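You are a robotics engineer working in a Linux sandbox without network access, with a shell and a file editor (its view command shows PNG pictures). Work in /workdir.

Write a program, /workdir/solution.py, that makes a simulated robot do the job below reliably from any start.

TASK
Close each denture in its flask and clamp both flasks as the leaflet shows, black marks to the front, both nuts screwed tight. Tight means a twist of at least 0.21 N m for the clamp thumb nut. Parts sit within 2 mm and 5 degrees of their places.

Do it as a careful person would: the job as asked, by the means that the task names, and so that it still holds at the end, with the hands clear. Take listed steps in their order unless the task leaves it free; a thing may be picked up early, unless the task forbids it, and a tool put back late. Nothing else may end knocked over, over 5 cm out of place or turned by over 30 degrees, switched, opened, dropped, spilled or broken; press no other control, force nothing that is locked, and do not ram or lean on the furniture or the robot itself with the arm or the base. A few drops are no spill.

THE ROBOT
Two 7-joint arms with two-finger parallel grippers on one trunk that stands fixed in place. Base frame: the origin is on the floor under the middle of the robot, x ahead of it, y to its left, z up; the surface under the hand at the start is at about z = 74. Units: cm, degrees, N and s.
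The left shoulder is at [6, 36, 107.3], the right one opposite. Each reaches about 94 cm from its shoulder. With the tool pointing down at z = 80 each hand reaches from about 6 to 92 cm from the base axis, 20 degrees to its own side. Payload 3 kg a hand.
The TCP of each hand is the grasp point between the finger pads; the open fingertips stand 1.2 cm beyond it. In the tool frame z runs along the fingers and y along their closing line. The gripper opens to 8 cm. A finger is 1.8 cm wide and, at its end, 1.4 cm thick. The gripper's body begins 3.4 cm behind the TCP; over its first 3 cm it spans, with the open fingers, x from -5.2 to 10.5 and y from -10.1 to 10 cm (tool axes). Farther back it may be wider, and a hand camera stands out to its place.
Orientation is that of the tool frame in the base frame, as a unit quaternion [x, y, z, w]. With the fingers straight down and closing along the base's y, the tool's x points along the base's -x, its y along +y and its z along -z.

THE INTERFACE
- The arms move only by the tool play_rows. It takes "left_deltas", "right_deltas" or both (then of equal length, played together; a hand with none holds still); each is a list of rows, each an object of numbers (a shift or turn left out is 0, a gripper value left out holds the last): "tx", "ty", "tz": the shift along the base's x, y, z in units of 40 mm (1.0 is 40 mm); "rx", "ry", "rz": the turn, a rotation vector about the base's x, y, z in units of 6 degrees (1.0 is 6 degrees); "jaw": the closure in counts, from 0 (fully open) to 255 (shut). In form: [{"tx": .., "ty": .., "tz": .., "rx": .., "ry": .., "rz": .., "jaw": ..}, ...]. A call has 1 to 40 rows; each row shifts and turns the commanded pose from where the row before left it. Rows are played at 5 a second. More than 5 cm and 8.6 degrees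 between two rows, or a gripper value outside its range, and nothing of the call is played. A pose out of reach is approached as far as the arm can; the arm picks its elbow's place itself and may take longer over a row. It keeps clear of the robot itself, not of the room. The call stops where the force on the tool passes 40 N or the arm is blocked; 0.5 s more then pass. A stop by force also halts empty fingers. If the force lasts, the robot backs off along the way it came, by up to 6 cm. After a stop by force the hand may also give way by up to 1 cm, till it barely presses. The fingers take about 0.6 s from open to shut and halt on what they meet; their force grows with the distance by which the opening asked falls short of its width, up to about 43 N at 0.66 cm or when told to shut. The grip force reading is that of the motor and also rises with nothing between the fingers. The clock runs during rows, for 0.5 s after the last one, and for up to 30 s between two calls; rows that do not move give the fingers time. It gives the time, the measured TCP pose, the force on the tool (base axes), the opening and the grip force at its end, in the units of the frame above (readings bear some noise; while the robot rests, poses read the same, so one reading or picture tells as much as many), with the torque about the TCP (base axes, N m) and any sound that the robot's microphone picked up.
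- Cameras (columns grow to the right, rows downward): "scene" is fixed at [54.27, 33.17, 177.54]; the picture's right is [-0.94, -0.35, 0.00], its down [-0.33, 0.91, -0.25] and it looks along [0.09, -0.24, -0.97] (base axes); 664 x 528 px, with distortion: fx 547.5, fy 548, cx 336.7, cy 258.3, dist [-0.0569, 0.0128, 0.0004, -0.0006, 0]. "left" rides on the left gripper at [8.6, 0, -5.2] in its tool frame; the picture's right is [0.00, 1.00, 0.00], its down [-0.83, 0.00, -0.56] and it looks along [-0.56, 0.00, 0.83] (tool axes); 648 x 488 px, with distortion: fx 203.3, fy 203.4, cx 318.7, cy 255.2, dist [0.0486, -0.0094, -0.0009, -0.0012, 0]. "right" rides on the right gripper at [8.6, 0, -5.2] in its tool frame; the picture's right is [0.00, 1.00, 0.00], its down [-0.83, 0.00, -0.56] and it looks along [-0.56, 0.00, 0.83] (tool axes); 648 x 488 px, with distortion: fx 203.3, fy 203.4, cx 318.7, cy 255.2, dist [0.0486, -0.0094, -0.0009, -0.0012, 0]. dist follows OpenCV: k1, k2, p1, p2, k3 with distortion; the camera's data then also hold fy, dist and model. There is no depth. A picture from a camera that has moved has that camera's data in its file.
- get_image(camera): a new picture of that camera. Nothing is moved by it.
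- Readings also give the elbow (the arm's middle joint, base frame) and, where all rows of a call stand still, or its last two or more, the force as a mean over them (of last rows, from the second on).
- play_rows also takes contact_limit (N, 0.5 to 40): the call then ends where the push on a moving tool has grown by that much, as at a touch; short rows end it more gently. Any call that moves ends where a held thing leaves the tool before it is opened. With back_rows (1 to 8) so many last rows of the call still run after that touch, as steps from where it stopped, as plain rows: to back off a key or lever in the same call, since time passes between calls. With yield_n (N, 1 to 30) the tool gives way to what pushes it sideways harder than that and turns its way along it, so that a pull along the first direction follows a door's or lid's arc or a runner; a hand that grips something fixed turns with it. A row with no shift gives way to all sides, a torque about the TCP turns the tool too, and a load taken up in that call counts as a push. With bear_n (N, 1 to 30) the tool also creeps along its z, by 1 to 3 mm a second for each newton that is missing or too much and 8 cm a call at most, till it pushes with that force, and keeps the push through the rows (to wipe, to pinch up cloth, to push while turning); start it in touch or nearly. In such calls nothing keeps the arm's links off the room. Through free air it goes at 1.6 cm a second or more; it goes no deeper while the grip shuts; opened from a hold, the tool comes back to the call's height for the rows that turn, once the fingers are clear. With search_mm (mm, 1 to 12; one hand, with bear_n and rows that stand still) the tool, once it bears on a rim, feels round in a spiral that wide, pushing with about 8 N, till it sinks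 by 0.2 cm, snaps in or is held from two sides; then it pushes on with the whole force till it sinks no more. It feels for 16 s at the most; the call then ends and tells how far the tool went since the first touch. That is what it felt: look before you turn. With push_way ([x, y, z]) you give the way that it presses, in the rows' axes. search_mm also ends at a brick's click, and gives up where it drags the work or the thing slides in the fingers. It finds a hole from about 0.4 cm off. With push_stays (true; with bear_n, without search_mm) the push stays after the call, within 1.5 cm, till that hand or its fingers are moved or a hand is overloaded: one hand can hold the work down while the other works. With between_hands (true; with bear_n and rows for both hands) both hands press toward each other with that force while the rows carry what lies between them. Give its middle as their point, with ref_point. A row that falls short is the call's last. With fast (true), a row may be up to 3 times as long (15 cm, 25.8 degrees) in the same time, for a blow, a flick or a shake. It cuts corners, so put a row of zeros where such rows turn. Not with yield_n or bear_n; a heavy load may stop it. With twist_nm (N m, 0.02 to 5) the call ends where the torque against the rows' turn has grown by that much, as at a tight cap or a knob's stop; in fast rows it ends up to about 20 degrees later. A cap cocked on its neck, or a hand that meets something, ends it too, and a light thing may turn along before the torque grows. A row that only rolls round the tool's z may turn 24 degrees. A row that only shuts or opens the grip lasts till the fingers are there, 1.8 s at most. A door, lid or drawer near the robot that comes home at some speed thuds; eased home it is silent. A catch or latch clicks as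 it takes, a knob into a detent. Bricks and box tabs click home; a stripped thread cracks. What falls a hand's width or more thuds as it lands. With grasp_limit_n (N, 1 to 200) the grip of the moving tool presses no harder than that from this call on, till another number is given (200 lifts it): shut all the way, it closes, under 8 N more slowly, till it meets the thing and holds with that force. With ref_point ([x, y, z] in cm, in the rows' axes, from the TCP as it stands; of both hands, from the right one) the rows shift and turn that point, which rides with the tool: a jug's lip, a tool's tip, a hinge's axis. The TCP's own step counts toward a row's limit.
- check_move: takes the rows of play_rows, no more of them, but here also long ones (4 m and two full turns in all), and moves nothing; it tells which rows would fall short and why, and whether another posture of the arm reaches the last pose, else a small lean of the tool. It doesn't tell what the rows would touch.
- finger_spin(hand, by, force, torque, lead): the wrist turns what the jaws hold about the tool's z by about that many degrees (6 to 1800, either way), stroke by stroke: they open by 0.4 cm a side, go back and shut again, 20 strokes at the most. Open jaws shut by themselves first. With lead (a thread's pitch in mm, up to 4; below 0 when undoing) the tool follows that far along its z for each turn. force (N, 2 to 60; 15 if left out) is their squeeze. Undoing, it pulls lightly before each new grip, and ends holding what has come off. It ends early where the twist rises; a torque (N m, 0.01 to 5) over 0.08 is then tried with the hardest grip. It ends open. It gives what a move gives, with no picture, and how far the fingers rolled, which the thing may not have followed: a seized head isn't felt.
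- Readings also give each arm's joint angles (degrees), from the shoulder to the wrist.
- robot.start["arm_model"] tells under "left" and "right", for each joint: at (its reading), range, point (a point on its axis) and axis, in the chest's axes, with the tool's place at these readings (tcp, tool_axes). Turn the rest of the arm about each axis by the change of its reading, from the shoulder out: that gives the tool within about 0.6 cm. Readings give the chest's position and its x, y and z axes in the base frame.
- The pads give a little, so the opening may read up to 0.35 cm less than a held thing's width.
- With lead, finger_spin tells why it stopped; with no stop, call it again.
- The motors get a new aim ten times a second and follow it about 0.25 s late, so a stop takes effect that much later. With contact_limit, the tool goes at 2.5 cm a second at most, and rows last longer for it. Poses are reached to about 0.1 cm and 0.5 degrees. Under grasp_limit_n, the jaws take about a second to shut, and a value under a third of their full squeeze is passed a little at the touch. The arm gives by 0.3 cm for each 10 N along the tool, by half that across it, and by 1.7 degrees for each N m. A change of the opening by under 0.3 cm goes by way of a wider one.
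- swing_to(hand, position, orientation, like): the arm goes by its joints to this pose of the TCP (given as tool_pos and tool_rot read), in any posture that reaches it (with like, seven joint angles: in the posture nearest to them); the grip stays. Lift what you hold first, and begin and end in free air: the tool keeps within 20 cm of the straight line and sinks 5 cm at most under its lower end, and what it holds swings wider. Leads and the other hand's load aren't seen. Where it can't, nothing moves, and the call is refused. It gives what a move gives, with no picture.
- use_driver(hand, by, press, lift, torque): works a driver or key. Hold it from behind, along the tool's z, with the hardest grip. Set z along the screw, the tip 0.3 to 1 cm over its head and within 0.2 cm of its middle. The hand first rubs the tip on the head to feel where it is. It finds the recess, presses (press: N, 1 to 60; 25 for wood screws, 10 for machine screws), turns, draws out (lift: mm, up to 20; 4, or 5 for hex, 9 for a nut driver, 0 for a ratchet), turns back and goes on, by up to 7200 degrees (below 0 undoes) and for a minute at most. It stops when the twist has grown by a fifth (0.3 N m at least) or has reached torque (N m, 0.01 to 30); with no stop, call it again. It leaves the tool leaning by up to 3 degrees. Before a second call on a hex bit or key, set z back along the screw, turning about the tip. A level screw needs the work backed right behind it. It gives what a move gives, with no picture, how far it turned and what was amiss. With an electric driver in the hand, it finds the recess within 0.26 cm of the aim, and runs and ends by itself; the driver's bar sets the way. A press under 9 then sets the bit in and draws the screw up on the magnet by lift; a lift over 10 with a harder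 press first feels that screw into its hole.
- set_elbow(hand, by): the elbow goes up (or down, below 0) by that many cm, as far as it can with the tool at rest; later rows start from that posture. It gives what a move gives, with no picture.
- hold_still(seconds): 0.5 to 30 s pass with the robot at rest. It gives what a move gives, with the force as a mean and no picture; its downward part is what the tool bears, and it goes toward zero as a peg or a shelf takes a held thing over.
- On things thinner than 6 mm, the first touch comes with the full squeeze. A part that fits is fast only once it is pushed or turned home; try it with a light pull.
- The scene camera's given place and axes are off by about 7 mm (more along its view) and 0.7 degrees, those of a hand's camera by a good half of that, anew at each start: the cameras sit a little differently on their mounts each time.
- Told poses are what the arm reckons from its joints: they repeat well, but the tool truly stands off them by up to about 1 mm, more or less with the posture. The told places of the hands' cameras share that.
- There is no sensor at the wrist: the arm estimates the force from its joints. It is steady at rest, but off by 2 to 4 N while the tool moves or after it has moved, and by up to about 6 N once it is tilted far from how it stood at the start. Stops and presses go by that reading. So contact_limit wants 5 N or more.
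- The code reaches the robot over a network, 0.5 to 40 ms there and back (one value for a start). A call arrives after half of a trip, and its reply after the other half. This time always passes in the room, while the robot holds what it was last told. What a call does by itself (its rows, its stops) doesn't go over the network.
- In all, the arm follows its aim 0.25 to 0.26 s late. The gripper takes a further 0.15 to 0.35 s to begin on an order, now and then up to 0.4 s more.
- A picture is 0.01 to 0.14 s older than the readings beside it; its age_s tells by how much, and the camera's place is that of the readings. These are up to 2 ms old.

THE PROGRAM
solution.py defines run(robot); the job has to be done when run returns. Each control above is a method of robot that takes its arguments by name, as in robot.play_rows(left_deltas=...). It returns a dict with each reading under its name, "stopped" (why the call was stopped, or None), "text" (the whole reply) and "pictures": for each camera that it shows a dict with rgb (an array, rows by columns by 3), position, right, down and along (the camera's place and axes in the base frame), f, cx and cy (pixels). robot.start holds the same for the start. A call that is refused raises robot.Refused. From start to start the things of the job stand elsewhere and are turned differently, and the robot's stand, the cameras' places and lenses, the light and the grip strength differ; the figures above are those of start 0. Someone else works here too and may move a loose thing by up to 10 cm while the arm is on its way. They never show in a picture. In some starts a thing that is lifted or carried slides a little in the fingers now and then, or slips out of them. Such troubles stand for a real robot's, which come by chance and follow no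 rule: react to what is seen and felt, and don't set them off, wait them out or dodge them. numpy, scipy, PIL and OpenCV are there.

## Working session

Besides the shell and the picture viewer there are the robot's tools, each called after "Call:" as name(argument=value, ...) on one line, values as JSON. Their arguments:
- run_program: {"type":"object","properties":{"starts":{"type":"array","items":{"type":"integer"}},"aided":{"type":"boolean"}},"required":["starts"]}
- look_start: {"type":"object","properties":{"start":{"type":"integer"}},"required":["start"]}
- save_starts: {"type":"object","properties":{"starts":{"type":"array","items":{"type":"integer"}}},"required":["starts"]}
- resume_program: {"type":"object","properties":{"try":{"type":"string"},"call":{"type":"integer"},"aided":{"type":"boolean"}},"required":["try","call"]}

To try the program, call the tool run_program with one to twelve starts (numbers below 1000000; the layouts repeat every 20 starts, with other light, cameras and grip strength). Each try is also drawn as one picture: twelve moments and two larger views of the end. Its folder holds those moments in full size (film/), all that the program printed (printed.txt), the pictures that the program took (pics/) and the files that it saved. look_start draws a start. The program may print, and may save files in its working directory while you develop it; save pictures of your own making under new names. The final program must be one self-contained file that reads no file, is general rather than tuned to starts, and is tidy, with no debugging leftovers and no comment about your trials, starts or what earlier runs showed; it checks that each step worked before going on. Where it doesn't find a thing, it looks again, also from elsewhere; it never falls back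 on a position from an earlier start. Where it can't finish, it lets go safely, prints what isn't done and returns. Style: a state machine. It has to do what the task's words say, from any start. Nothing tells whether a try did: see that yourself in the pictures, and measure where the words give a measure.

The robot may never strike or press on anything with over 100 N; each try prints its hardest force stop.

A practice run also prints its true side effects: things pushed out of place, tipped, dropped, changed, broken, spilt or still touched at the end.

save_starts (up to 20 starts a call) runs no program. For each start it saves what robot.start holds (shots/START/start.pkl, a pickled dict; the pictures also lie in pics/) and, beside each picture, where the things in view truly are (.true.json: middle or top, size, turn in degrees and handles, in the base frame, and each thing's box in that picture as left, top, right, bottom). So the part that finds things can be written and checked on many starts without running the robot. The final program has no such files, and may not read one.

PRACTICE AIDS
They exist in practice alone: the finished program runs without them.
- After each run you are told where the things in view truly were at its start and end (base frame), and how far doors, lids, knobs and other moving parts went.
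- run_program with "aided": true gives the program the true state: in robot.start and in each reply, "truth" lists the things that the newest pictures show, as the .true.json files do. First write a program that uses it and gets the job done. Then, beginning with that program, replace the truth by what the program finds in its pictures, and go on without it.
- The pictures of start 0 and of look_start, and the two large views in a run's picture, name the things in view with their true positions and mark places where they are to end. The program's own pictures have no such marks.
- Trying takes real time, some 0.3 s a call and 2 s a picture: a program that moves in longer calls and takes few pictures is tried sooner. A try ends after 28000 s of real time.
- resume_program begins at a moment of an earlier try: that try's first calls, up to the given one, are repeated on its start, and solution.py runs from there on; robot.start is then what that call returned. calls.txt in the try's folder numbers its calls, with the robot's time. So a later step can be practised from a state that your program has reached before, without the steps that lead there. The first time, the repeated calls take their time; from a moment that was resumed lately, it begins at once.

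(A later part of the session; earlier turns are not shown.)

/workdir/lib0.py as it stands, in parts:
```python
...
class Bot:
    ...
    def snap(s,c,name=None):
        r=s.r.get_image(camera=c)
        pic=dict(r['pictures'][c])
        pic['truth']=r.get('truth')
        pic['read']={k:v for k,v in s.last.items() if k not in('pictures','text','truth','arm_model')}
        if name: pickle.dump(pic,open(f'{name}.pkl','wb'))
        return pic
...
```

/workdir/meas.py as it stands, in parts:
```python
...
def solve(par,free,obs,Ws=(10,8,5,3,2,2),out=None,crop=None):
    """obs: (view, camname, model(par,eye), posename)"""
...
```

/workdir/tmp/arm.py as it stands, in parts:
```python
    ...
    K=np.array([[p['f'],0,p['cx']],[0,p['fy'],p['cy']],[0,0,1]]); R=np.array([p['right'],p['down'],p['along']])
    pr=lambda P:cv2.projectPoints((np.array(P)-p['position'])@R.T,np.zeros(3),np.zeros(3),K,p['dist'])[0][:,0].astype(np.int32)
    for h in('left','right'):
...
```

View /workdir/tmp/a.png

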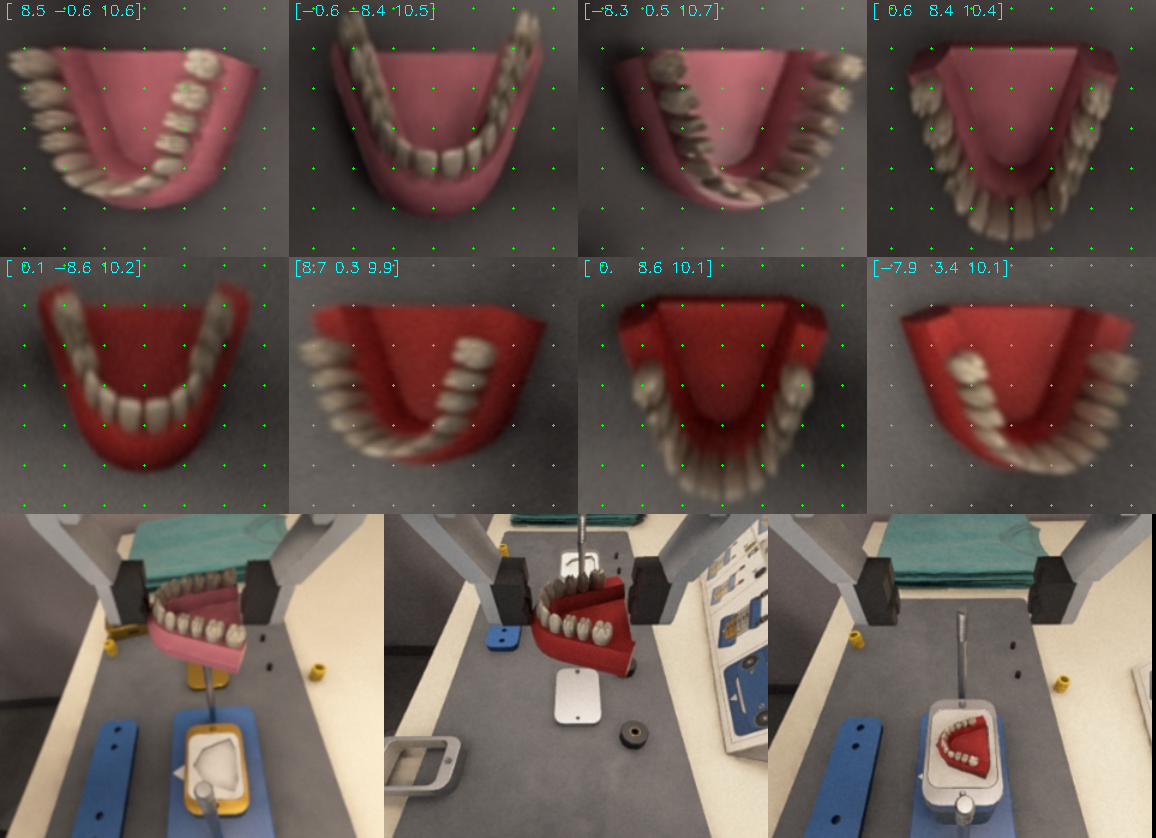

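```bash
mkdir -p /workdir/src && cd /workdir && cat > src/a_shapes.py <<'E'
"""Close two dentures in their flasks and clamp the flasks, as the leaflet shows.

Lengths are in cm, angles in degrees and poses are 4 x 4 matrices in the base frame.  A part's own
frame lies in the middle of its foot, with x along it, z up and its front (the black mark) toward -y.
"""
import itertools
from dataclasses import dataclass, field

import cv2
import numpy as np
from scipy.spatial.transform import Rotation

UP = np.array([0.0, 0.0, 1.0])
SIDE = {"left": 1, "right": -1}
OTHER = {"left": "right", "right": "left"}
TABLE_Z = 74.0
BOARD_Z = TABLE_Z + 0.8
POST_X, POST_R, POST_TOP = 6.2, 0.39, 16.5
PIN_X, PIN_R, PIN_HEIGHT = 3.8, 0.33, 0.6


# ---------------------------------------------------------------------------------------- geometry

def pose(position=(0, 0, 0), turn=(0, 0, 0)):
    """A pose from a position and a rotation vector or matrix."""
    result = np.eye(4)
    result[:3, :3] = turn if np.ndim(turn) == 2 else Rotation.from_rotvec(turn, degrees=True).as_matrix()
    result[:3, 3] = position
    return result


def inverse(frame):
    return pose(-frame[:3, 3] @ frame[:3, :3], frame[:3, :3].T)


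def carry(frame, points):
    """Points of a frame, given in its parent."""
    return np.asarray(points) @ frame[:3, :3].T + frame[:3, 3]


def within(frame, points):
    """Points of the parent, given in a frame."""
    return (np.asarray(points) - frame[:3, 3]) @ frame[:3, :3]


def shifted(frame, shift):
    return pose(frame[:3, 3] + shift, frame[:3, :3])


def offset(origin, frame):
    """Shift and rotation vector that lead from one pose to another, in the first one's axes."""
    turn = Rotation.from_matrix(origin[:3, :3].T @ frame[:3, :3]).as_rotvec(degrees=True)
    return np.r_[within(origin, frame[:3, 3]), turn]


def unit(vectors):
    return vectors / np.maximum(np.linalg.norm(vectors, axis=-1, keepdims=True), 1e-9)


def heading(vector):
    return np.degrees(np.arctan2(vector[1], vector[0]))


def direction(angle):
    return np.array([np.cos(np.radians(angle)), np.sin(np.radians(angle)), 0.0])


def wrapped(angle, middle=0.0):
    return (angle - middle + 180) % 360 + middle - 180


def tilt(frame):
    return np.degrees(np.arccos(np.clip(frame[2, 2], -1, 1)))


def level(x, y, z, yaw):
    return pose((x, y, z), (0, 0, yaw))


def corners(low, high):
    return np.array(list(itertools.product(*zip(low, high))), float)


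# ------------------------------------------------------------------------------------------ shapes

def chain(vertices, z, step=0.45):
    """Edge points along a line of vertices, as rows of position and tangent."""
    rows = []
    for a, b in zip(np.array(vertices[:-1], float), np.array(vertices[1:], float)):
        count = max(1, round(np.linalg.norm(b - a) / step))
        rows += [[*(a + (b - a) * (i + 0.5) / count), z, *unit(b - a), 0] for i in range(count)]
    return np.array(rows)


def rounded(half_x, half_y, radius, z, x=0.0, step=0.45):
    """Edge points of a rectangle with round corners, anticlockwise."""
    count = max(3, round(radius * 5))
    centres = np.array([(1, 1), (-1, 1), (-1, -1), (1, -1), (1, 1)]) * [half_x - radius, half_y - radius] + [x, 0]
    rows = []
    for quarter, (here, onward) in enumerate(zip(centres, centres[1:])):
        for angle in 90 * (quarter + (np.arange(count) + 0.5) / count):
            rows.append([*(here + radius * direction(angle)[:2]), z, *direction(angle + 90)])
        if np.any(here != onward):
            out = radius * direction(90 * quarter + 90)[:2]
            rows += list(chain([here + out, onward + out], z, step))
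    return np.array(rows)


def circle(radius, z, x=0.0):
    return rounded(radius, radius, radius, z, x)


def inset(loop, depth, z):
    """A loop moved inward and set at another height."""
    points = (loop[:, :3] - depth * np.cross(loop[:, 3:], UP)) * [1, 1, 0] + z * UP
    return np.hstack([points, loop[:, 3:]])


def facing(loop, eye):
    """How squarely the wall under each point of a loop faces the eye (below 0: away)."""
    return np.sum(np.cross(loop[:, 3:], UP) * unit(eye - loop[:, :3]), axis=1)


def flanks(loop, eye, low, high):
    """The two upright lines along which a round wall turns out of sight."""
    face = facing(loop, eye)
    rows = []
    for i in np.flatnonzero(face * np.roll(face, 1) < 0):
        x, y = loop[i, :2] + (loop[i - 1, :2] - loop[i, :2]) * face[i] / (face[i] - face[i - 1])
        rows += [[x, y, z, 0, 0, 1] for z in np.arange(low + 0.4, high - 0.3, 0.4)]
    return np.reshape(rows, (-1, 6))


@dataclass(eq=False)
class Shape:
    """An upright prism with lines on its top, and how it is handled."""
    outline: np.ndarray
    height: float
    lines: dict = field(default_factory=dict)
    symmetry: int = 180       # turn after which it looks alike; 0 if round
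    mark_z: float = 0.0       # height of the black mark, if it has one
    tip_z: float = 0.5        # height of the fingertips over its foot in a grasp
    squeeze: float = 200.0
    channels = np.eye(3)

    def __post_init__(self):
        self.half = np.abs(self.outline[:, :2]).max(axis=0)
        self.rim = inset(self.outline, 0, self.height - 0.05)
        self.boxes = [(np.r_[-self.half, 0], np.r_[self.half, self.height])]

    def edges(self, eye):
        """The edges that show from a point of its own frame, by name."""
        near, far = (self.rim, self.outline) if eye[2] > 0 else (self.outline, self.rim)
        face = facing(far, eye)
        wall = face * self.height / np.linalg.norm(eye)
        distinct = wall > 0.01
        end_shows = not -1 < eye[2] < self.height + 1
        found = {"rim": near[distinct | (wall < 0.002) & end_shows], "foot": far[distinct]}
        if not self.symmetry:
            found["flanks"] = flanks(self.outline, eye, 0, self.height)
        if end_shows:
            found.update({name: line if eye[2] > 0 else inset(line, 0, 0) for name, line in self.lines.items()})
        return found


class BaseShape(Shape):
    """The clamp's plate with its two posts."""

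    def __post_init__(self):
        super().__post_init__()
        self.posts = [circle(POST_R, self.height, x) for x in (-POST_X, POST_X)]
        self.boxes += [(np.array([x - POST_R, -POST_R, 0]), np.array([x + POST_R, POST_R, POST_TOP]))
                       for x in (-POST_X, POST_X)]

    def edges(self, eye):
        posts = np.vstack([flanks(post, eye, self.height, POST_TOP) for post in self.posts])
        return {**super().edges(eye), "posts": posts[::2]}


class DentureShape(Shape):
    """A denture, known by the borders of its red gum."""
    channels = np.array([[2.0], [-2.0], [0.0]])

    def edges(self, eye):
        face = facing(self.outline, eye)
        toothed = self.outline[:, 1] < 0.8
        gum = [inset(self.outline, 0.2, 0.85)[toothed & (face > 0.2)],
               inset(self.outline, 0.85, 0.85)[toothed & (face < -0.3) & (self.outline[:, 1] > -1.3)]]
        return {"foot": self.outline[face > 0], "gum": np.vstack(gum), **self.lines}


def mirrored(half):
    return [(-x, y) for x, y in half[:0:-1]] + half


FLASK = rounded(4.5, 2.9, 1.33, 0)
CAVITY = mirrored([(0, -2.1), (1.73, -1.08), (2.755, 1.674), (1.6, 2.11), (0, 2.11)])
ARCH = mirrored([(0, -1.98), (0.55, -1.9), (1.1, -1.62), (1.58, -1.0), (2.0, 0.0), (2.55, 1.62)])
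ARROW = [(0, -4.56), (0.87, -3.29), (-0.87, -3.29), (0, -4.56)]

BOARD = Shape(rounded(34.5, 15, 1.2, 0, step=1.5), 0.8)
BASE = BaseShape(rounded(8, 4.8, 1.2, 0), 1.6, {"arrow": chain(ARROW, 1.6)})
BOTTOM = Shape(FLASK, 2.0, {"inner": rounded(3.27, 2.53, 0.89, 2.0), "cavity": chain(CAVITY, 2.0)}, mark_z=0.9)
RING = Shape(FLASK, 2.2, {"inner": rounded(3.12, 2.46, 0.74, 2.15)}, mark_z=1.0, tip_z=0.6)
COVER = Shape(FLASK, 1.0, mark_z=0.45, tip_z=0.15)
DENTURE = DentureShape(chain(ARCH, 0, 0.25), 1.6, {"back": chain([(1.3, 1.98), (-1.3, 1.98)], 0.3, 0.25)},
                       symmetry=360, tip_z=0.7, squeeze=20)
BAR = Shape(rounded(7.6, 2.4, 1.26, 0), 1.0,
            {"holes": np.vstack([circle(r, 0.97, side * x) for x, r in ((POST_X, 0.43), (PIN_X, 0.38))
                                 for side in (-1, 1)])}, tip_z=0.15)
SPRING = Shape(circle(0.87, 0), 2.2, {"bore": circle(0.52, 2.17)}, symmetry=0, tip_z=0.7, squeeze=20)
NUT = Shape(circle(1.53, 0), 1.6, {"insert": circle(0.64, 1.6)}, symmetry=0, tip_z=0.2)


@dataclass(eq=False)
class Thing:
    name: str
    shape: Shape
    colour: str = ""
    pose: np.ndarray = None
    placed: bool = False
    front: float = 0.0        # evidence that the mark is on its -y side

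    @property
    def middle(self):
        return carry(self.pose, UP * self.shape.height / 2)
E
cat > src/b_vision.py <<'E'


# ------------------------------------------------------------------------------------------ vision

FLAT = np.array([1.5, 1.5, 0.02, 0.2, 0.2, 15])       # how far a fit may stray, in the thing's axes
LOOSE = np.array([1.5, 1.5, 0.5, 12, 12, 15])
HELD = np.array([0.5, 0.05, 0.3, 1, 6, 1])
MOUNT = np.array([0.5, 0.5, 0.5, 0.5, 0.5, 0.5])
CELL = 0.2


@dataclass(eq=False)
class Camera:
    """A hand camera: how it sits off its told place, and the colour that it gives the grey board."""
    pose: np.ndarray = field(default_factory=pose)
    grey: np.ndarray = None


class View:
    """One picture of a hand camera."""

    def __init__(self, picture, camera, tool, opening):
        self.picture, self.camera = picture, camera
        self.told = pose(picture["position"], np.array([picture[key] for key in ("right", "down", "along")]).T)
        self.image = cv2.GaussianBlur(picture["rgb"].astype(np.float32), (0, 0), 0.7)
        self.free = np.zeros(self.image.shape[:2], np.uint8)
        self.free[4:int(self.project(carry(tool, (2.4, 0, -2.9)))[1]), 4:-4] = 1
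        for side in (-1, 1):
            for low, high in (((-1.2, -0.1, -1.4), (1.2, 1.9, 1.5)), ((-1.4, 0.3, -3.2), (1.4, 3.6, -0.8))):
                box = (corners(low, high) + [0, opening / 2, 0]) * [1, side, 1]
                cv2.fillConvexPoly(self.free, cv2.convexHull(self.project(carry(tool, box)).astype(np.int32)), 0)
        if camera.grey is None:
            pixels = self.project(grid((58, -22), (84, 22), BOARD_Z, 1.0))
            camera.grey = np.median(self.sample(pixels)[self.shows(pixels)], axis=0)
        self.image /= camera.grey

    @property
    def pose(self):
        return self.told @ self.camera.pose

    def pixels(self, points):
        """Pixels of points in the camera's frame; far outside the picture for those it can't see."""
        k1, k2, p1, p2, k3 = self.picture["dist"]
        depth = np.maximum(points[..., 2], 1e-3)
        x, y = np.clip(points[..., 0] / depth, -2, 2), np.clip(points[..., 1] / depth, -1.6, 1.6)
        r = x * x + y * y
        gain = 1 + r * (k1 + r * (k2 + r * k3))
        u = x * gain + 2 * p1 * x * y + p2 * (r + 2 * x * x)
        v = y * gain + 2 * p2 * x * y + p1 * (r + 2 * y * y)
        return np.stack([u * self.picture["f"] + self.picture["cx"], v * self.picture["fy"] + self.picture["cy"]], -1)

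    def project(self, points):
        return self.pixels(within(self.pose, points))

    def sample(self, pixels, image=None, mode=cv2.INTER_CUBIC):
        image = self.image if image is None else image
        table = pixels.astype(np.float32).reshape(len(pixels), -1, 2)
        return cv2.remap(image, table, None, mode).reshape(pixels.shape[:-1] + image.shape[2:])

    def shows(self, pixels):
        return self.sample(pixels, self.free, cv2.INTER_NEAREST) > 0

    def sees(self, points, others):
        """Which points are in the picture and hidden neither by the hand nor by other things."""
        seen = self.shows(self.project(points))
        for thing in others:
            start = within(thing.pose, points)
            way = unit(within(thing.pose, self.pose[:3, 3]) - start) + 1e-9
            for low, high in thing.shape.boxes:
                a, b = (low - [0.1, 0.1, 0] - start) / way, (high + [0.1, 0.1, 0] - start) / way
                seen &= np.maximum(a, b).min(axis=1) < np.maximum(np.minimum(a, b).max(axis=1), 0.4)
        return seen


def grid(low, high, z, step):
    x, y = np.meshgrid(np.arange(low[0], high[0], step), np.arange(low[1], high[1], step))
    return np.stack([x, y, np.full_like(x, z)], axis=-1)


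class Match:
    """The edges of a thing, each paired with the nearest clear edge of a picture."""

    def __init__(self, thing, view, scene, width):
        self.thing, self.view = thing, view
        named = thing.shape.edges(within(thing.pose, view.pose[:3, 3]))
        rows = np.vstack(list(named.values()))
        names = np.repeat(list(named), [len(line) for line in named.values()])
        seen = view.sees(carry(thing.pose, rows[:, :3]), [other for other in scene if other is not thing])
        self.points, self.names = rows[seen, :3], names[seen]
        self.usable = len(self.points) >= 8
        if not self.usable:
            return
        pixels = view.project(carry(thing.pose, self.points))
        along = unit(view.project(carry(thing.pose, self.points + 0.01 * rows[seen, 3:])) - pixels)
        self.normals = along[:, ::-1] * [1, -1]
        steps = np.arange(-width - 1.5, width + 1.51, 0.5)
        line = pixels[:, None] + self.normals[:, None] * steps[:, None]
        colours = sum(view.sample(line + along[:, None] * k) for k in (-1, 0, 1)) / 3
        slope = np.linalg.norm((colours[:, 4:] - colours[:, :-4]) @ thing.shape.channels, axis=2)
        slope /= np.sqrt(colours.mean(axis=(1, 2)).clip(0.2))[:, None]
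        peak = (slope[:, 1:-1] >= slope[:, :-2]) & (slope[:, 1:-1] > slope[:, 2:])
        merit = peak * np.minimum(slope[:, 1:-1], np.sqrt(0.3 * slope[:, 1:-1])) * np.exp(-(steps[3:-3] / width) ** 2)
        best, row = merit.argmax(axis=1), np.arange(len(merit))
        a, b, c = slope[row, best], slope[row, best + 1], slope[row, best + 2]
        self.misses = steps[best + 3] + np.clip(0.25 * (a - c) / np.minimum(a - 2 * b + c, -1e-6), -0.25, 0.25)
        self.targets = pixels + self.normals * self.misses[:, None]
        self.weights = np.clip((b - 0.06) / 0.14, 0, 1) * peak[row, best]

    def linearised(self):
        """Misses in pixels, and how they change with the thing's pose and with the camera's."""
        frame = inverse(self.view.pose) @ self.thing.pose
        points = carry(frame, self.points)
        misses = np.sum((self.view.pixels(points) - self.targets) * self.normals, axis=1)
        depth = points[:, 2:]
        slope = np.c_[self.normals, -np.sum(self.normals * points[:, :2] / depth, axis=1)]
        slope *= self.view.picture["f"] / depth
        own = slope @ frame[:3, :3]
        return (misses, np.c_[own, np.radians(np.cross(self.points, own))],
                -np.c_[slope, np.radians(np.cross(points, slope))])


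def matches(thing, views, scene, width):
    return [match for match in (Match(thing, view, scene, width) for view in views) if match.usable]


def best_views(thing, views, count=6):
    """The views that show a thing largest."""
    showing = [view for view in views if view.shows(view.project(carry(thing.pose, thing.shape.rim[:, :3]))).mean() > 0.3]
    return sorted(showing, key=lambda view: np.linalg.norm(view.pose[:3, 3] - thing.middle))[:count]


def fit(slack, views, scene=(), widths=(6, 4, 3, 2, 2), count=6):
    """Move things and cameras (the keys of slack) till the things' edges lie on those of the pictures."""
    slots = {item: slice(6 * i, 6 * i + 6) for i, item in enumerate(slack)}
    starts = {item: pose() if isinstance(item, Camera) else item.pose for item in slack}
    chosen = {item: best_views(item, views, count) for item in slack if isinstance(item, Thing)}
    stiffness = np.concatenate(list(slack.values())) ** -2.0
    for width in widths:
        pairs = [match for thing in chosen for match in matches(thing, chosen[thing], scene, width)]
        for scale in (width / 2, max(width / 5, 0.5)):
            normal = np.diag(stiffness)
            pull = stiffness * np.concatenate([offset(starts[item], item.pose) for item in slack])
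            for match in pairs:
                misses, by_thing, by_camera = match.linearised()
                rows = np.zeros((len(misses), len(pull)))
                rows[:, slots[match.thing]] = by_thing
                if match.view.camera in slots:
                    rows[:, slots[match.view.camera]] = by_camera
                weighted = rows.T * match.weights / (1 + (misses / scale) ** 2)
                normal += weighted @ rows
                pull += weighted @ misses
            step = -np.linalg.solve(normal, pull)
            for item, slot in slots.items():
                item.pose = item.pose @ pose(step[slot][:3], step[slot][3:])


def support(thing, views, scene=(), count=6):
    """The share of a thing's visible edges that the pictures bear out, by name and in all."""
    pairs = matches(thing, best_views(thing, views, count), scene, 2.5)
    if not pairs:
        return {"all": 0.0}
    names = np.concatenate([match.names for match in pairs])
    good = np.concatenate([match.weights * np.exp(-(match.misses / 1.1) ** 4) for match in pairs])
    return {"all": good.mean(), **{name: good[names == name].mean() for name in set(names)}}


def likeness(colours, name):
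    """How well colours (1 is the board's grey) go with a name, from 0 to 1."""
    red, green, blue = np.moveaxis(colours / (colours.mean(axis=-1, keepdims=True) + 0.1), -1, 0)
    value = {"blue": (blue - red) / 0.4 * (blue > 1.1 * green),
             "yellow": (np.minimum(red, green) - blue) / 0.4,
             "red": (red - green - np.maximum(green - blue, 0)) / 0.4,
             "dark": (0.95 - colours.max(axis=-1)) / 0.3}
    return np.clip(value.get(name, np.ones_like(red)), 0, 1)


class Overhead:
    """Views laid together as if seen from straight above, sharp for what lies at a chosen height."""

    def __init__(self, views, low, high):
        self.views, self.low, self.high, self.layers = views, np.array(low), np.array(high), {}

    def layer(self, z):
        """Edge directions (as complex numbers of twice their angle) and colours at a height."""
        z = round(z * 2.5) / 2.5
        if z not in self.layers:
            points = grid(self.low, self.high, z, CELL).astype(np.float32)
            edges, colours, total = 0, 0, 1e-9
            for view in self.views:
                pixels = view.project(points)
                weight = view.shows(pixels) * (20 / np.linalg.norm(points - view.pose[:3, 3], axis=2)) ** 4
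                colour = view.sample(pixels, mode=cv2.INTER_LINEAR)
                slope = cv2.Sobel(colour, -1, 1, 0) + 1j * cv2.Sobel(colour, -1, 0, 1)
                square = np.sum(slope ** 2, axis=2)
                edges = edges + weight * square / (np.abs(square) + 0.8)
                colours, total = colours + weight[..., None] * colour, total + weight
            self.layers[z] = edges / total, colours / total[..., None]
        return self.layers[z]

    def candidates(self, shape, colour, foot_z, count):
        """The level poses at which a shape's outline and colour show best, with their scores."""
        flat = shape is DENTURE
        edges, colours = self.layer(foot_z + (0.3 if flat else shape.height))
        paint = likeness(colours, colour).astype(np.float32)
        loop = np.vstack([shape.outline, *shape.lines.values()]) if flat else shape.outline
        reach = int(np.linalg.norm(shape.half) / CELL) + 3
        yaws = np.arange(0, max(shape.symmetry, 1), min(10, 35 / shape.half[0]))
        best, best_yaw = np.zeros(paint.shape), np.zeros(paint.shape)
        for yaw in yaws:
            turn = level(0, 0, 0, yaw)
            cells = np.rint(carry(turn, loop[:, :3])[:, :2] / CELL).astype(np.int32) + reach
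            kernel = np.zeros((2 * reach + 1,) * 2, complex)
            np.add.at(kernel, (cells[:, 1], cells[:, 0]), -(carry(turn, loop[:, 3:]) @ [1, 1j, 0]) ** 2 / len(loop))
            score = sum(cv2.filter2D(part(edges).astype(np.float32), -1, cv2.GaussianBlur(part(kernel).copy(), (0, 0), 0.8))
                        for part in (np.real, np.imag))
            if colour:
                inside = cv2.fillConvexPoly(np.zeros(kernel.shape, np.float32), cv2.convexHull(cells), 1)
                score *= cv2.filter2D(paint, -1, inside / inside.sum())
            best_yaw[score > best] = yaw
            best = np.maximum(best, score)
        found = []
        while len(found) < count and best.max() > 0.05:
            row, column = np.unravel_index(best.argmax(), best.shape)
            x, y = self.low + CELL * np.array([column, row])
            found.append((best[row, column], level(x, y, foot_z, best_yaw[row, column])))
            cv2.circle(best, (int(column), int(row)), int(1.5 * shape.half[1] / CELL), 0, -1)
        return found
E
cat > dev.py <<'E'
"""offline helpers"""
import glob, pickle, time, sys
exec(''.join(open(f).read() for f in sorted(glob.glob('/workdir/src/[a-y]_*.py'))))
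np.set_printoptions(precision=2,suppress=True,linewidth=200)
def mkview(p,cams,h=None):
    h=h or p['hand']; r=p['read']
    return View(p,cams[h],pose(r[h+'_tool_pos'],Rotation.from_quat(r[h+'_tool_rot']).as_matrix()),r[h+'_width'])
def draw(items,out='tmp/a.png',cols=4,S=280,scene=()):
    ims=[]
    for t,v in items:
        m=Match(t,v,scene,2.5)
        if not m.usable: continue
        uv=v.project(carry(t.pose,m.points)); c=(uv.min(0)+uv.max(0))/2; h=(uv.max(0)-uv.min(0)).max()/2+10; k=S/2/h
        A=np.array([[-k,0,S/2+k*c[0]],[0,-k,S/2+k*c[1]]]); im=cv2.warpAffine(v.picture['rgb'][:,:,::-1].copy(),A,(S,S),flags=cv2.INTER_CUBIC)
        for p,w,e in zip(uv,m.weights,m.misses): cv2.circle(im,tuple(np.round(A@[*p,1]).astype(int)),1,(0,255,0) if w>.5 and abs(e)<1 else (255,0,255),-1)
        ims.append(im)
    while len(ims)%cols: ims.append(ims[0]*0)
    cv2.imwrite(out,np.vstack([np.hstack(ims[i:i+cols]) for i in range(0,len(ims),cols)]))
def rd(d): return {str(k):round(float(v),2) for k,v in sorted(d.items())}
E
cat > tmp/t1.py <<'E'
from dev import *
for s in range(20,30):
    P=pickle.load(open(f'runs/017_start{s}/survey.pkl','rb')); cams={h:Camera() for h in SIDE}
    V=[mkview(p,cams) for p in P]; t0=time.time()
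    by=[t for t in P[1]['truth'] if t['name']=='flask clamp base'][0]['centre'][1]
    for h,vs in(('left',V[:10]),('right',V[10:])):
        c=Overhead(vs[:2],(48,-42),(98,46)).candidates(BASE,'blue',BOARD_Z,2)
        b=Thing('base',BASE,pose=c[0][1]@level(0,0,0,180))
        fit({b:FLAT,cams[h]:MOUNT},vs,widths=(10,8,6,4,3,2,2),count=10)
        m0=offset(pose(),cams[h].pose); e0=offset(level(74,by,74.8,-90),b.pose)
        fit({b:np.array([1,1,1,.2,.2,5]),cams[h]:MOUNT},vs,widths=(2,2,2),count=10)
        print(s,h[0],np.array([x[0] for x in c]),e0,m0,'freez',(b.pose[2,3]-74.8).round(2),cams[h].grey.round(),round(support(b,vs)['all'],2),round(time.time()-t0,1))
E
PYTHONPATH=. python3 tmp/t1.py
```

```text
Traceback (most recent call last):
  File "/workdir/tmp/t1.py", line 1, in <module>
    from dev import *
  File "/workdir/dev.py", line 3, in <module>
    exec(''.join(open(f).read() for f in sorted(glob.glob('/workdir/src/[a-y]_*.py'))))
    ~~~~^^^^^^^^^^^^^^^^^^^^^^^^^^^^^^^^^^^^^^^^^^^^^^^^^^^^^^^^^^^^^^^^^^^^^^^^^^^^^^^
  File "<string>", line 9, in <module>
ModuleNotFoundError: No module named 'cv2'
```

```bash
cd /workdir && echo $PYTHONPATH; cat > py <<'E'
#!/bin/bash
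cd /workdir; PYTHONPATH=/workdir:$PYTHONPATH OMP_NUM_THREADS=1 OPENBLAS_NUM_THREADS=1 exec python3 "$@"
E
chmod +x py; sed -i "s#^exec(.*#for f in sorted(glob.glob('/workdir/src/[a-y]_*.py')): exec(compile(open(f).read(),f,'exec'))#" dev.py; ./py tmp/t1.py
```

```text
20 l [0.58 0.12] [-0.13 -0.03  0.   -0.06  0.22  0.1 ] [-0.02  0.07 -0.3  -0.02 -0.08  0.21] freez 0.0 [121. 113. 104.] 0.85 0.7
20 r [0.59 0.16] [-0.01  0.13  0.01  0.15  0.04 -0.04] [-0.23 -0.08 -0.01 -0.09 -0.05 -0.29] freez 0.09 [144. 139. 135.] 0.87 1.3
21 l [0.55 0.13] [-0.18  0.02 -0.01 -0.08 -0.03  0.24] [ 0.45 -0.22 -0.15 -0.04  0.15 -0.24] freez -0.04 [123. 123. 116.] 0.88 0.7
21 r [0.58 0.2 ] [ 0.01  0.    0.    0.14 -0.06 -0.12] [ 0.36  0.05  0.47  0.07 -0.28 -0.09] freez 0.01 [108. 106.  98.] 0.88 1.3
22 l [0.62 0.14] [-0.04  0.12  0.01  0.08  0.18  0.05] [-0.11 -0.15 -0.01 -0.06  0.37  0.09] freez 0.13 [99. 94. 90.] 0.78 0.7
22 r [0.47 0.17] [-0.06  0.05  0.03 -0.13  0.04 -0.17] [ 0.44 -0.04 -0.87 -0.   -0.37  0.09] freez 0.29 [103.  98.  93.] 0.81 1.3
23 l [0.57 0.16] [ 0.2   0.01  0.    0.1  -0.02 -0.06] [ 0.36  0.11  0.2   0.63  0.27 -0.08] freez 0.02 [122. 115. 108.] 0.85 0.6
23 r [0.56 0.24] [ 0.07  0.08 -0.    0.06  0.04 -0.08] [ 0.11  0.16 -0.21  0.09  0.35  0.08] freez -0.02 [109. 110. 104.] 0.87 1.3
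24 l [0.51 0.12] [ 0.1  -0.04  0.03  0.12 -0.03 -0.12] [ 0.38  0.55 -0.37  0.19 -0.26  0.18] freez 0.19 [113. 107. 103.] 0.86 0.6
24 r [0.58 0.14] [-0.03  0.02 -0.01  0.19 -0.    0.02] [-0.19 -0.47  0.16  0.16  0.13 -0.2 ] freez -0.06 [95. 92. 91.] 0.89 1.3
25 l [0.56 0.13] [ 0.11 -0.01 -0.01 -0.06 -0.05 -0.03] [ 0.22 -0.02 -0.24  0.04  0.64  0.11] freez -0.05 [100.  99.  95.] 0.86 0.6
25 r [0.58 0.12] [-0.05 -0.04  0.   -0.   -0.09 -0.04] [-0.19 -0.3  -0.45  0.09  0.16 -0.07] freez 0.0 [100. 100.  98.] 0.89 1.3
26 l [0.54 0.17] [ 0.06 -0.07  0.01 -0.14 -0.09  0.01] [-0.19  0.49 -0.04 -0.02 -0.01 -0.26] freez 0.05 [108. 102.  93.] 0.85 0.6
26 r [0.61 0.27] [-0.04 -0.02 -0.04 -0.1  -0.04  0.03] [ 0.47  0.24 -0.05  0.22 -0.14  0.28] freez -0.25 [104.  82.  70.] 0.88 1.3
27 l [0.58 0.24] [ 0.13 -0.02  0.02 -0.01 -0.03 -0.06] [ 0.41  0.4   0.22 -0.33  0.18  0.31] freez 0.11 [92. 92. 86.] 0.81 0.6
27 r [0.5  0.25] [-0.13  0.02  0.03  0.07  0.06  0.11] [ 0.02  0.08 -0.67 -0.22  0.29 -0.18] freez 0.18 [76. 72. 68.] 0.81 1.3
28 l [0.58 0.14] [ 0.07  0.01 -0.01  0.03 -0.04 -0.06] [-0.26  0.14  0.06  0.12  0.61  0.02] freez -0.05 [105. 106. 102.] 0.87 0.7
28 r [0.58 0.13] [-0.    0.22 -0.    0.22  0.05 -0.1 ] [ 0.02  0.17  0.18  0.21 -0.35  0.05] freez -0.01 [96. 94. 89.] 0.86 1.3
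29 l [0.53 0.12] [ 0.14  0.01  0.02 -0.08 -0.   -0.  ] [-0.27  0.13 -0.29 -0.27  0.04  0.08] freez 0.1 [102. 102.  99.] 0.86 0.7
29 r [0.61 0.13] [-0.19 -0.07 -0.01 -0.18 -0.08 -0.05] [-0.46 -0.35 -0.32  0.27 -0.17 -0.24] freez -0.03 [103. 101.  98.] 0.85 1.3
```

```bash
cd /workdir && python3 - <<'E'
s=open('src/a_shapes.py').read()
s=s.replace('''        return {**super().edges(eye), "posts": posts[::2]}''','''        tips = inset(np.vstack(self.posts), 0.02, POST_TOP)
        return {**super().edges(eye), "posts": posts[::2], "tips": tips}''')
open('src/a_shapes.py','w').write(s)
E
cat > tmp/t2.py <<'E'
from dev import *
s=22
P=pickle.load(open(f'runs/017_start{s}/survey.pkl','rb')); cams={h:Camera() for h in SIDE}
V=[mkview(p,cams) for p in P]; vs=V[10:]; h='right'
b=Thing('base',BASE,pose=level(74,-1.5,74.8,-90))
fit({b:np.array([1,1,1,.2,.2,5]),cams[h]:MOUNT},vs,widths=(10,8,6,4,3,2,2),count=10)
print(offset(level(74,-1.5,74.8,-90),b.pose))
for v,p in zip(vs,P[10:]):
    c=Thing('',BASE,pose=b.pose); fit({c:np.array([1,1,1,.2,.2,5])},[v],widths=(2,2,2)); print(p['cmd'],offset(b.pose,c.pose),rd(support(c,[v])))
draw([(b,vs[i]) for i in(1,3,4,6,7,8)],cols=3,S=420)
E
./py tmp/t2.py
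```

```text
[-0.05  0.06  0.29 -0.16  0.02 -0.19]
(62, -28, 96, 0, 0) [-0.04  0.05 -0.    0.    0.01  0.04] {'all': 0.89, 'arrow': 0.95, 'foot': 0.8, 'posts': 0.87, 'rim': 0.94}
(62, -8, 96, 0, 0) [-0.    0.06 -0.17  0.04 -0.05 -0.03] {'all': 0.91, 'arrow': 0.95, 'foot': 0.92, 'posts': 0.95, 'rim': 0.92, 'tips': 0.58}
(66, -5.5, 96, 0, 20) [ 0.07  0.02 -0.01  0.14 -0.13 -0.06] {'all': 0.82, 'arrow': 0.96, 'foot': 0.42, 'posts': 0.93, 'rim': 0.94, 'tips': 0.14}
(64, -5.5, 96, 0, -25) [-0.03  0.21 -0.48  0.01  0.01  0.14] {'all': 0.96, 'arrow': 0.98, 'foot': 0.91, 'posts': 0.95, 'rim': 0.97}
(79, -25.5, 96, 0, 0) [-0.28  0.02 -0.2  -0.    0.12  0.16] {'all': 0.91, 'arrow': 0.92, 'foot': 0.7, 'posts': 0.91, 'rim': 0.95}
(64, -21.5, 96, 90, 0) [-0.04  0.09  0.03  0.03  0.04 -0.13] {'all': 0.91, 'arrow': 0.96, 'foot': 0.96, 'posts': 0.79, 'rim': 0.98}
(79, -15.5, 96, 90, 0) [-0.24 -0.09 -0.35  0.01  0.14  0.06] {'all': 0.81, 'arrow': 0.98, 'foot': 0.98, 'posts': 0.74, 'rim': 0.87, 'tips': 0.19}
(74, -1.5, 96, 90, 0) [ 0.04  0.02 -0.33  0.07  0.08 -0.06] {'all': 0.87, 'arrow': 0.97, 'posts': 0.83, 'rim': 0.96, 'tips': 0.56}
(75, -8.5, 96, 180, 0) [-0.03 -0.08 -0.11 -0.09  0.15 -0.16] {'all': 0.78, 'arrow': 0.98, 'foot': 1.0, 'posts': 0.67, 'rim': 0.93, 'tips': 0.32}
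(78, -25.5, 96, 180, 0) [ 0.13  0.11  0.15  0.11 -0.03 -0.03] {'all': 0.82, 'arrow': 0.65, 'foot': 0.68, 'posts': 0.82, 'rim': 0.95, 'tips': 0.28}
```

View /workdir/tmp/a.png

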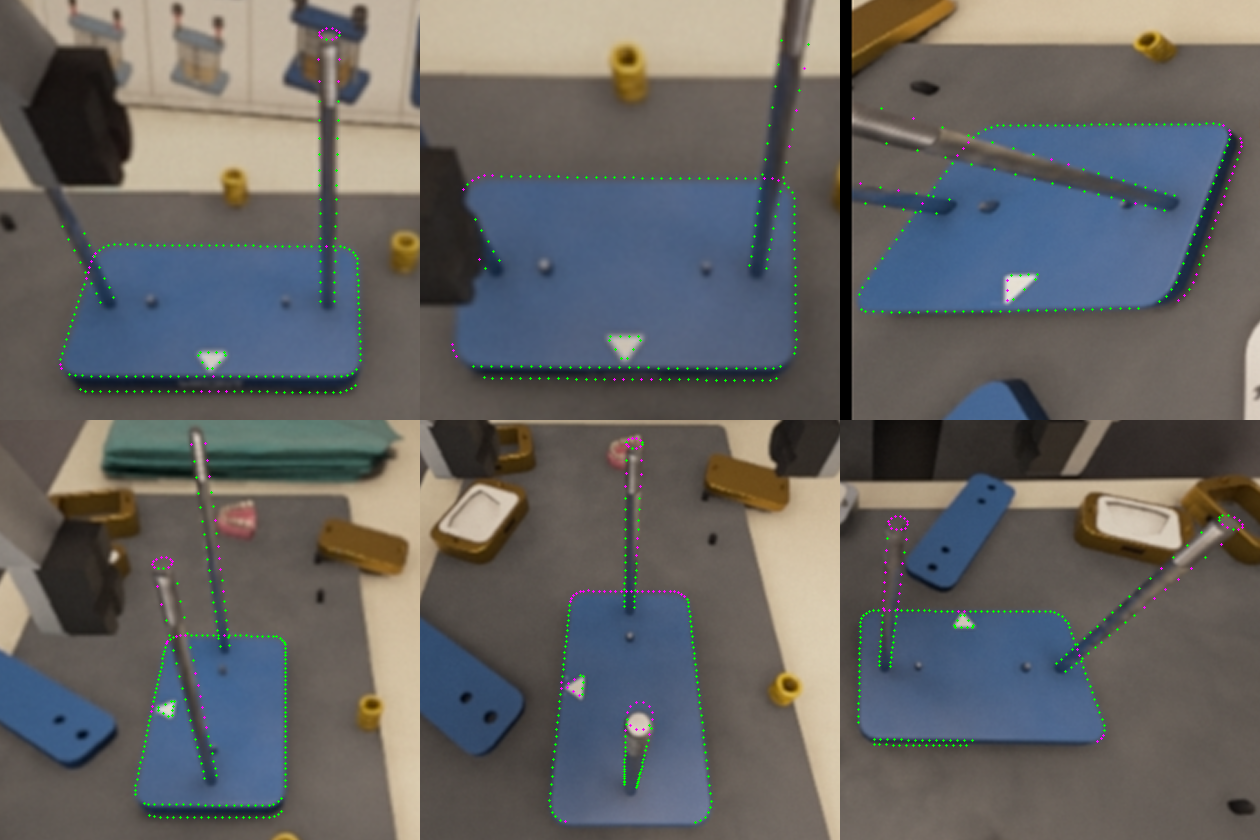

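```bash
cd /workdir && cat > tmp/t3.py <<'E'
from dev import *
from scipy.optimize import least_squares
for s in (22,24,26,29):
  P=pickle.load(open(f'runs/017_start{s}/survey.pkl','rb')); cams={h:Camera() for h in SIDE}
  V=[mkview(p,cams) for p in P]
  by=[t for t in P[1]['truth'] if t['name']=='flask clamp base'][0]['centre'][1]
  for h,vs in(('left',V[:10]),('right',V[10:])):
    b=Thing('base',BASE,pose=level(74,by,74.8,-90))
    fit({b:np.array([1,1,1,.2,.2,5]),cams[h]:MOUNT},vs,widths=(10,8,6,4,3,2,2),count=10)
    M=[]
    for v in vs:
        c=Thing('',BASE,pose=b.pose); fit({c:LOOSE},[v],widths=(3,2,2)); m=Match(c,v,(),2)
        if m.usable: m.thing=b; m.weights*=m.names!='tips'; M.append(m)
    b0,c0=b.pose,cams[h].pose; I=dict(vs[0].picture)
    def res(x,k):
        x=np.r_[x,np.zeros(20)]
        b.pose=b0@pose(x[:3],x[3:6]); cams[h].pose=c0@pose(x[6:9],x[9:12])
        for v in vs: v.picture.update(f=I['f']+x[12],fy=I['fy']+x[12]+x[15],cx=I['cx']+x[13],cy=I['cy']+x[14],dist=np.array(I['dist'])+[x[16]/100,x[17]/100,0,0,0])
        return np.concatenate([m.linearised()[0]*m.weights for m in M])
    for n in(12,15,18):
        r=least_squares(res,np.zeros(n),args=(0,),loss='cauchy',f_scale=.5); res(r.x,0)
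        print(s,h,n,round(r.cost),np.median(abs(r.fun[r.fun!=0])).round(2),offset(level(74,by,74.8,-90),b.pose),r.x[12:])
    print('   ',I['f'],I['dist'],[v.picture.get('age_s') for v in vs][:4],I.get('model'))
E
./py tmp/t3.py
```

```text
22 left 12 208 0.45 [-0.05  0.14  0.22  0.07  0.29 -0.07] []
22 left 15 206 0.45 [-0.04  0.14  0.22  0.16  0.25 -0.02] [-2.    0.57 -0.35]
22 left 18 200 0.44 [-0.05  0.15  0.09  0.2   0.21 -0.03] [-0.05  0.8   2.1  -1.52 -0.05 -0.06]
    203.3 [ 0.05 -0.01 -0.   -0.    0.  ] [0.1, 0.116, 0.1, 0.108] radial
22 right 12 163 0.39 [-0.05  0.06  0.31 -0.12  0.03 -0.18] []
22 right 15 162 0.39 [-0.05  0.06  0.31 -0.17  0.07 -0.16] [-0.26 -0.29 -0.06]
22 right 18 154 0.36 [-0.04  0.07  0.14 -0.16 -0.01 -0.17] [ 2.17 -0.33  3.21 -1.5   0.87 -0.29]
    203.3 [ 0.05 -0.01 -0.   -0.    0.  ] [0.108, 0.115, 0.098, 0.107] radial
24 left 12 184 0.39 [ 0.1  -0.04  0.21  0.1  -0.06 -0.15] []
24 left 15 183 0.41 [ 0.1  -0.04  0.21  0.17 -0.01 -0.09] [ 0.17 -0.45 -0.56]
24 left 18 173 0.4 [ 0.09 -0.03  0.06  0.11 -0.04 -0.09] [ 3.37 -0.16  3.7  -1.97  0.73 -0.4 ]
    203.3 [ 0.05 -0.01 -0.   -0.    0.  ] [0.11, 0.116, 0.117, 0.106] radial
24 right 12 138 0.29 [-0.03  0.02 -0.07  0.21  0.01  0.01] []
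24 right 15 130 0.27 [-0.03  0.01 -0.06  0.11  0.    0.01] [ 0.27 -0.69 -1.47]
24 right 18 115 0.25 [-0.01  0.03 -0.23  0.17 -0.01 -0.01] [ 2.92 -0.24  2.19 -1.38  1.13 -0.33]
    203.3 [ 0.05 -0.01 -0.   -0.    0.  ] [0.091, 0.091, 0.105, 0.094] radial
26 left 12 144 0.32 [ 0.06 -0.08  0.06 -0.19 -0.11  0.01] []
26 left 15 144 0.32 [ 0.06 -0.08  0.06 -0.14 -0.06  0.04] [ 0.64 -0.32  0.21]
26 left 18 133 0.28 [ 0.04 -0.07 -0.08 -0.1   0.02  0.05] [ 2.47 -0.3   2.62 -1.14  1.29 -0.48]
    203.3 [ 0.05 -0.01 -0.   -0.    0.  ] [0.052, 0.021, 0.021, 0.051] radial
26 right 12 116 0.26 [-0.05 -0.03 -0.24 -0.15  0.   -0.01] []
26 right 15 115 0.26 [-0.04 -0.03 -0.24 -0.17  0.01 -0.  ] [-0.64 -0.01 -0.92]
26 right 18 110 0.24 [-0.04 -0.03 -0.35 -0.18  0.    0.01] [ 1.13 -0.08  1.58 -1.13  0.4  -0.14]
    203.3 [ 0.05 -0.01 -0.   -0.    0.  ] [0.021, 0.034, 0.044, 0.047] radial
29 left 12 151 0.33 [ 0.14  0.01  0.11 -0.09  0.03 -0.02] []
29 left 15 150 0.32 [ 0.14  0.01  0.1  -0.    0.07 -0.01] [ 0.37 -0.54  0.6 ]
29 left 18 145 0.32 [ 0.13  0.01 -0.01  0.01  0.08 -0.01] [ 1.38 -0.54  1.98 -0.76  0.88 -0.31]
    203.3 [ 0.05 -0.01 -0.   -0.    0.  ] [0.053, 0.043, 0.032, 0.033] radial
29 right 12 134 0.27 [-0.19 -0.07 -0.01 -0.12  0.04 -0.03] []
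29 right 15 131 0.27 [-0.19 -0.07 -0.01 -0.18  0.11 -0.  ] [-1.22 -0.32 -1.22]
29 right 18 125 0.25 [-0.18 -0.06 -0.16 -0.16  0.08 -0.  ] [ 0.75 -0.32  1.46 -1.13  0.52 -0.15]
    203.3 [ 0.05 -0.01 -0.   -0.    0.  ] [0.036, 0.043, 0.028, 0.045] radial
```

```bash
cd /workdir && cat lib0.py > solution.py && cat >> solution.py <<'E'
def run(robot):
    b=Bot(robot); P=[]; Q=[]; by=None
    for h,o,s in(('left','right',1),('right','left',-1)):
        b.turn(o,[48,-s*40,104],0)
        def look(x,y,z,yaw,pitch=0):
            b.turn(h,[x,y,z],yaw,pitch=pitch)
            for L in (Q,P):
                p=b.snap(h); p['hand']=h; p['cmd']=(x,y,z,yaw,pitch); L.append(p)
                if L is Q: b.last=robot.hold_still(seconds=1)
            if np.linalg.norm(b.pose(h)[0]-[x,y,z])>.4: b.cmd[h]=b.pose(h)
            return p
        look(62,28*s,96,0); p=look(62,8*s,96,0)
        by=[t for t in p['truth'] if t['name']=='flask clamp base'][0]['centre'][1]
        look(66,by+4*s,96,0,20)
        look(64,by+4*s,96,0,-25)
        look(79,by+24*s,96,0)
        look(64,by+20*s,96,-90*s)
        look(79,by+14*s,96,-90*s)
        look(74,by,96,-90*s)
        look(75,by+7*s,96,-180*s)
        look(78,by+24*s,96,-180*s)
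    pickle.dump(P,open('survey.pkl','wb')); pickle.dump(Q,open('early.pkl','wb'))
E
```

```text
(no output)
```

Call:
run_program(starts=[22], aided=true)

```text
start 22: the program ran to its end; ended at 77 s after 83 calls; force stops 0; side effects: none; picture: runs/018_start22/film.png
truly, at the start (base frame, cm): brass flask bottom middle [59.9, 15.4, 76.1], turned 70.0 degrees; pink denture middle [73.5, 26.0, 75.6], turned -90.0 degrees; brass flask ring middle [58.8, 25.7, 76.2], turned 12.0 degrees; brass flask cover middle [86.7, 21.7, 75.5], turned 166.0 degrees; silver flask bottom middle [56.4, -14.8, 76.1], turned -110.0 degrees; red denture middle [74.0, -29.8, 75.6], turned 158.0 degrees; silver flask ring middle [57.7, -30.8, 76.2], turned 82.0 degrees; silver flask cover middle [67.1, -18.7, 75.6], turned 108.0 degrees; blue press bar middle [59.3, 0.2, 75.3], turned 146.0 degrees; yellow clamp spring middle [78.8, -12.5, 75.9], turned -109.0 degrees; yellow clamp spring middle [85.0, -1.3, 75.9], turned -157.0 degrees; clamp thumb nut middle [82.0, -16.5, 75.6], turned -90.0 degrees; clamp thumb nut middle [82.8, -24.8, 75.6], turned 126.0 degrees; teal t-shirt middle [68.6, -55.0, 78.5], its own corners (two of the hem, then the upper outer ends) [[73.0, -41.4, 74.6], [70.5, -55.0, 74.5], [60.9, -46.4, 74.7], [76.5, -48.0, 74.5]], the middle of its top edge [67.7, -68.9, 75.3], 13% lying open; flask clamp base middle [74.0, -1.5, 83.0], turned -90.0 degrees; grey parts board middle [71.0, -1.5, 75.0], turned -90.0 degrees
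truly, at the end (base frame, cm): brass flask bottom middle [59.9, 15.4, 76.1], turned 70.0 degrees; pink denture middle [73.5, 26.0, 75.6], turned -90.0 degrees; brass flask ring middle [58.8, 25.7, 76.2], turned 12.0 degrees; brass flask cover middle [86.7, 21.7, 75.5], turned 166.0 degrees; silver flask bottom middle [56.4, -14.8, 76.1], turned -110.0 degrees; red denture middle [74.0, -29.8, 75.6], turned 158.0 degrees; silver flask ring middle [57.7, -30.8, 76.2], turned 82.0 degrees; silver flask cover middle [67.1, -18.7, 75.6], turned 108.0 degrees; blue press bar middle [59.3, 0.2, 75.3], turned 146.0 degrees; yellow clamp spring middle [78.8, -12.5, 75.9], turned -109.0 degrees; yellow clamp spring middle [85.0, -1.3, 75.9], turned -157.0 degrees; clamp thumb nut middle [82.0, -16.5, 75.6], turned -90.0 degrees; clamp thumb nut middle [82.8, -24.8, 75.6], turned 126.0 degrees; flask clamp base middle [74.0, -1.5, 83.0], turned -90.0 degrees; grey parts board middle [71.0, -1.5, 75.0], turned -90.0 degrees; flask clamp leaflet middle [104.9, -6.5, 87.3], turned -97.0 degrees
```

```bash
cd /workdir && cat > tmp/t2.py <<'E'
from dev import *
P=pickle.load(open(f'runs/018_start22/survey.pkl','rb')); Q=pickle.load(open(f'runs/018_start22/early.pkl','rb')); cams={h:Camera() for h in SIDE}
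V=[mkview(p,cams) for p in P]; W=[mkview(p,cams) for p in Q]; vs=V[10:]; h='right'
b=Thing('base',BASE,pose=level(74,-1.5,74.8,-90))
fit({b:np.array([1,1,1,.2,.2,5]),cams[h]:MOUNT},vs,widths=(10,8,6,4,3,2,2),count=10)
print(offset(level(74,-1.5,74.8,-90),b.pose))
for v,w,p in zip(vs,W[10:],P[10:]):
    o=[]
    for u in(v,w):
        c=Thing('',BASE,pose=b.pose); fit({c:np.array([1,1,1,.2,.2,5])},[u],widths=(3,2,2,2)); o.append(offset(b.pose,c.pose)[:3])
    print(p['cmd'],*o,offset(v.told,w.told))
E
./py tmp/t2.py
```

```text
[-0.1  -0.01 -0.06 -0.18  0.12 -0.02]
(62, -28, 96, 0, 0) [-0.03  0.05 -0.01] [0.   0.02 0.01] [-0.    0.01 -0.   -0.02  0.    0.01]
(62, -8, 96, 0, 0) [-0.    0.05 -0.09] [-0.05  0.06 -0.12] [ 0.05 -0.    0.02  0.03 -0.06 -0.05]
(66, -5.5, 96, 0, 20) [ 0.07  0.12 -0.12] [ 0.08  0.14 -0.12] [ 0.   -0.01  0.01  0.01 -0.   -0.01]
(64, -5.5, 96, 0, -25) [-0.03  0.13 -0.24] [ 0.03  0.12 -0.38] [ 0.   -0.01  0.03  0.08  0.03 -0.03]
(79, -25.5, 96, 0, 0) [-0.19  0.   -0.13] [-0.33  0.03 -0.14] [ 0.03  0.03 -0.06  0.02  0.16 -0.01]
(64, -21.5, 96, 90, 0) [-0.03  0.09  0.02] [-0.05  0.14  0.05] [-0.01  0.02 -0.01  0.01  0.02 -0.12]
(79, -15.5, 96, 90, 0) [-0.19 -0.05 -0.25] [-0.3  -0.02 -0.2 ] [-0.02  0.01 -0.01  0.02  0.18  0.09]
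(74, -1.5, 96, 90, 0) [-0.09 -0.01 -0.3 ] [ 0.08  0.1  -0.36] [-0.02 -0.05 -0.02  0.14 -0.09  0.05]
(75, -8.5, 96, 180, 0) [-0.01 -0.04 -0.15] [-0.08 -0.07 -0.09] [-0.04  0.05 -0.02  0.04  0.12 -0.25]
(78, -25.5, 96, 180, 0) [-0.17 -0.07 -0.11] [-0.31 -0.09 -0.08] [-0.07  0.02 -0.02  0.02 -0.08 -0.12]
```

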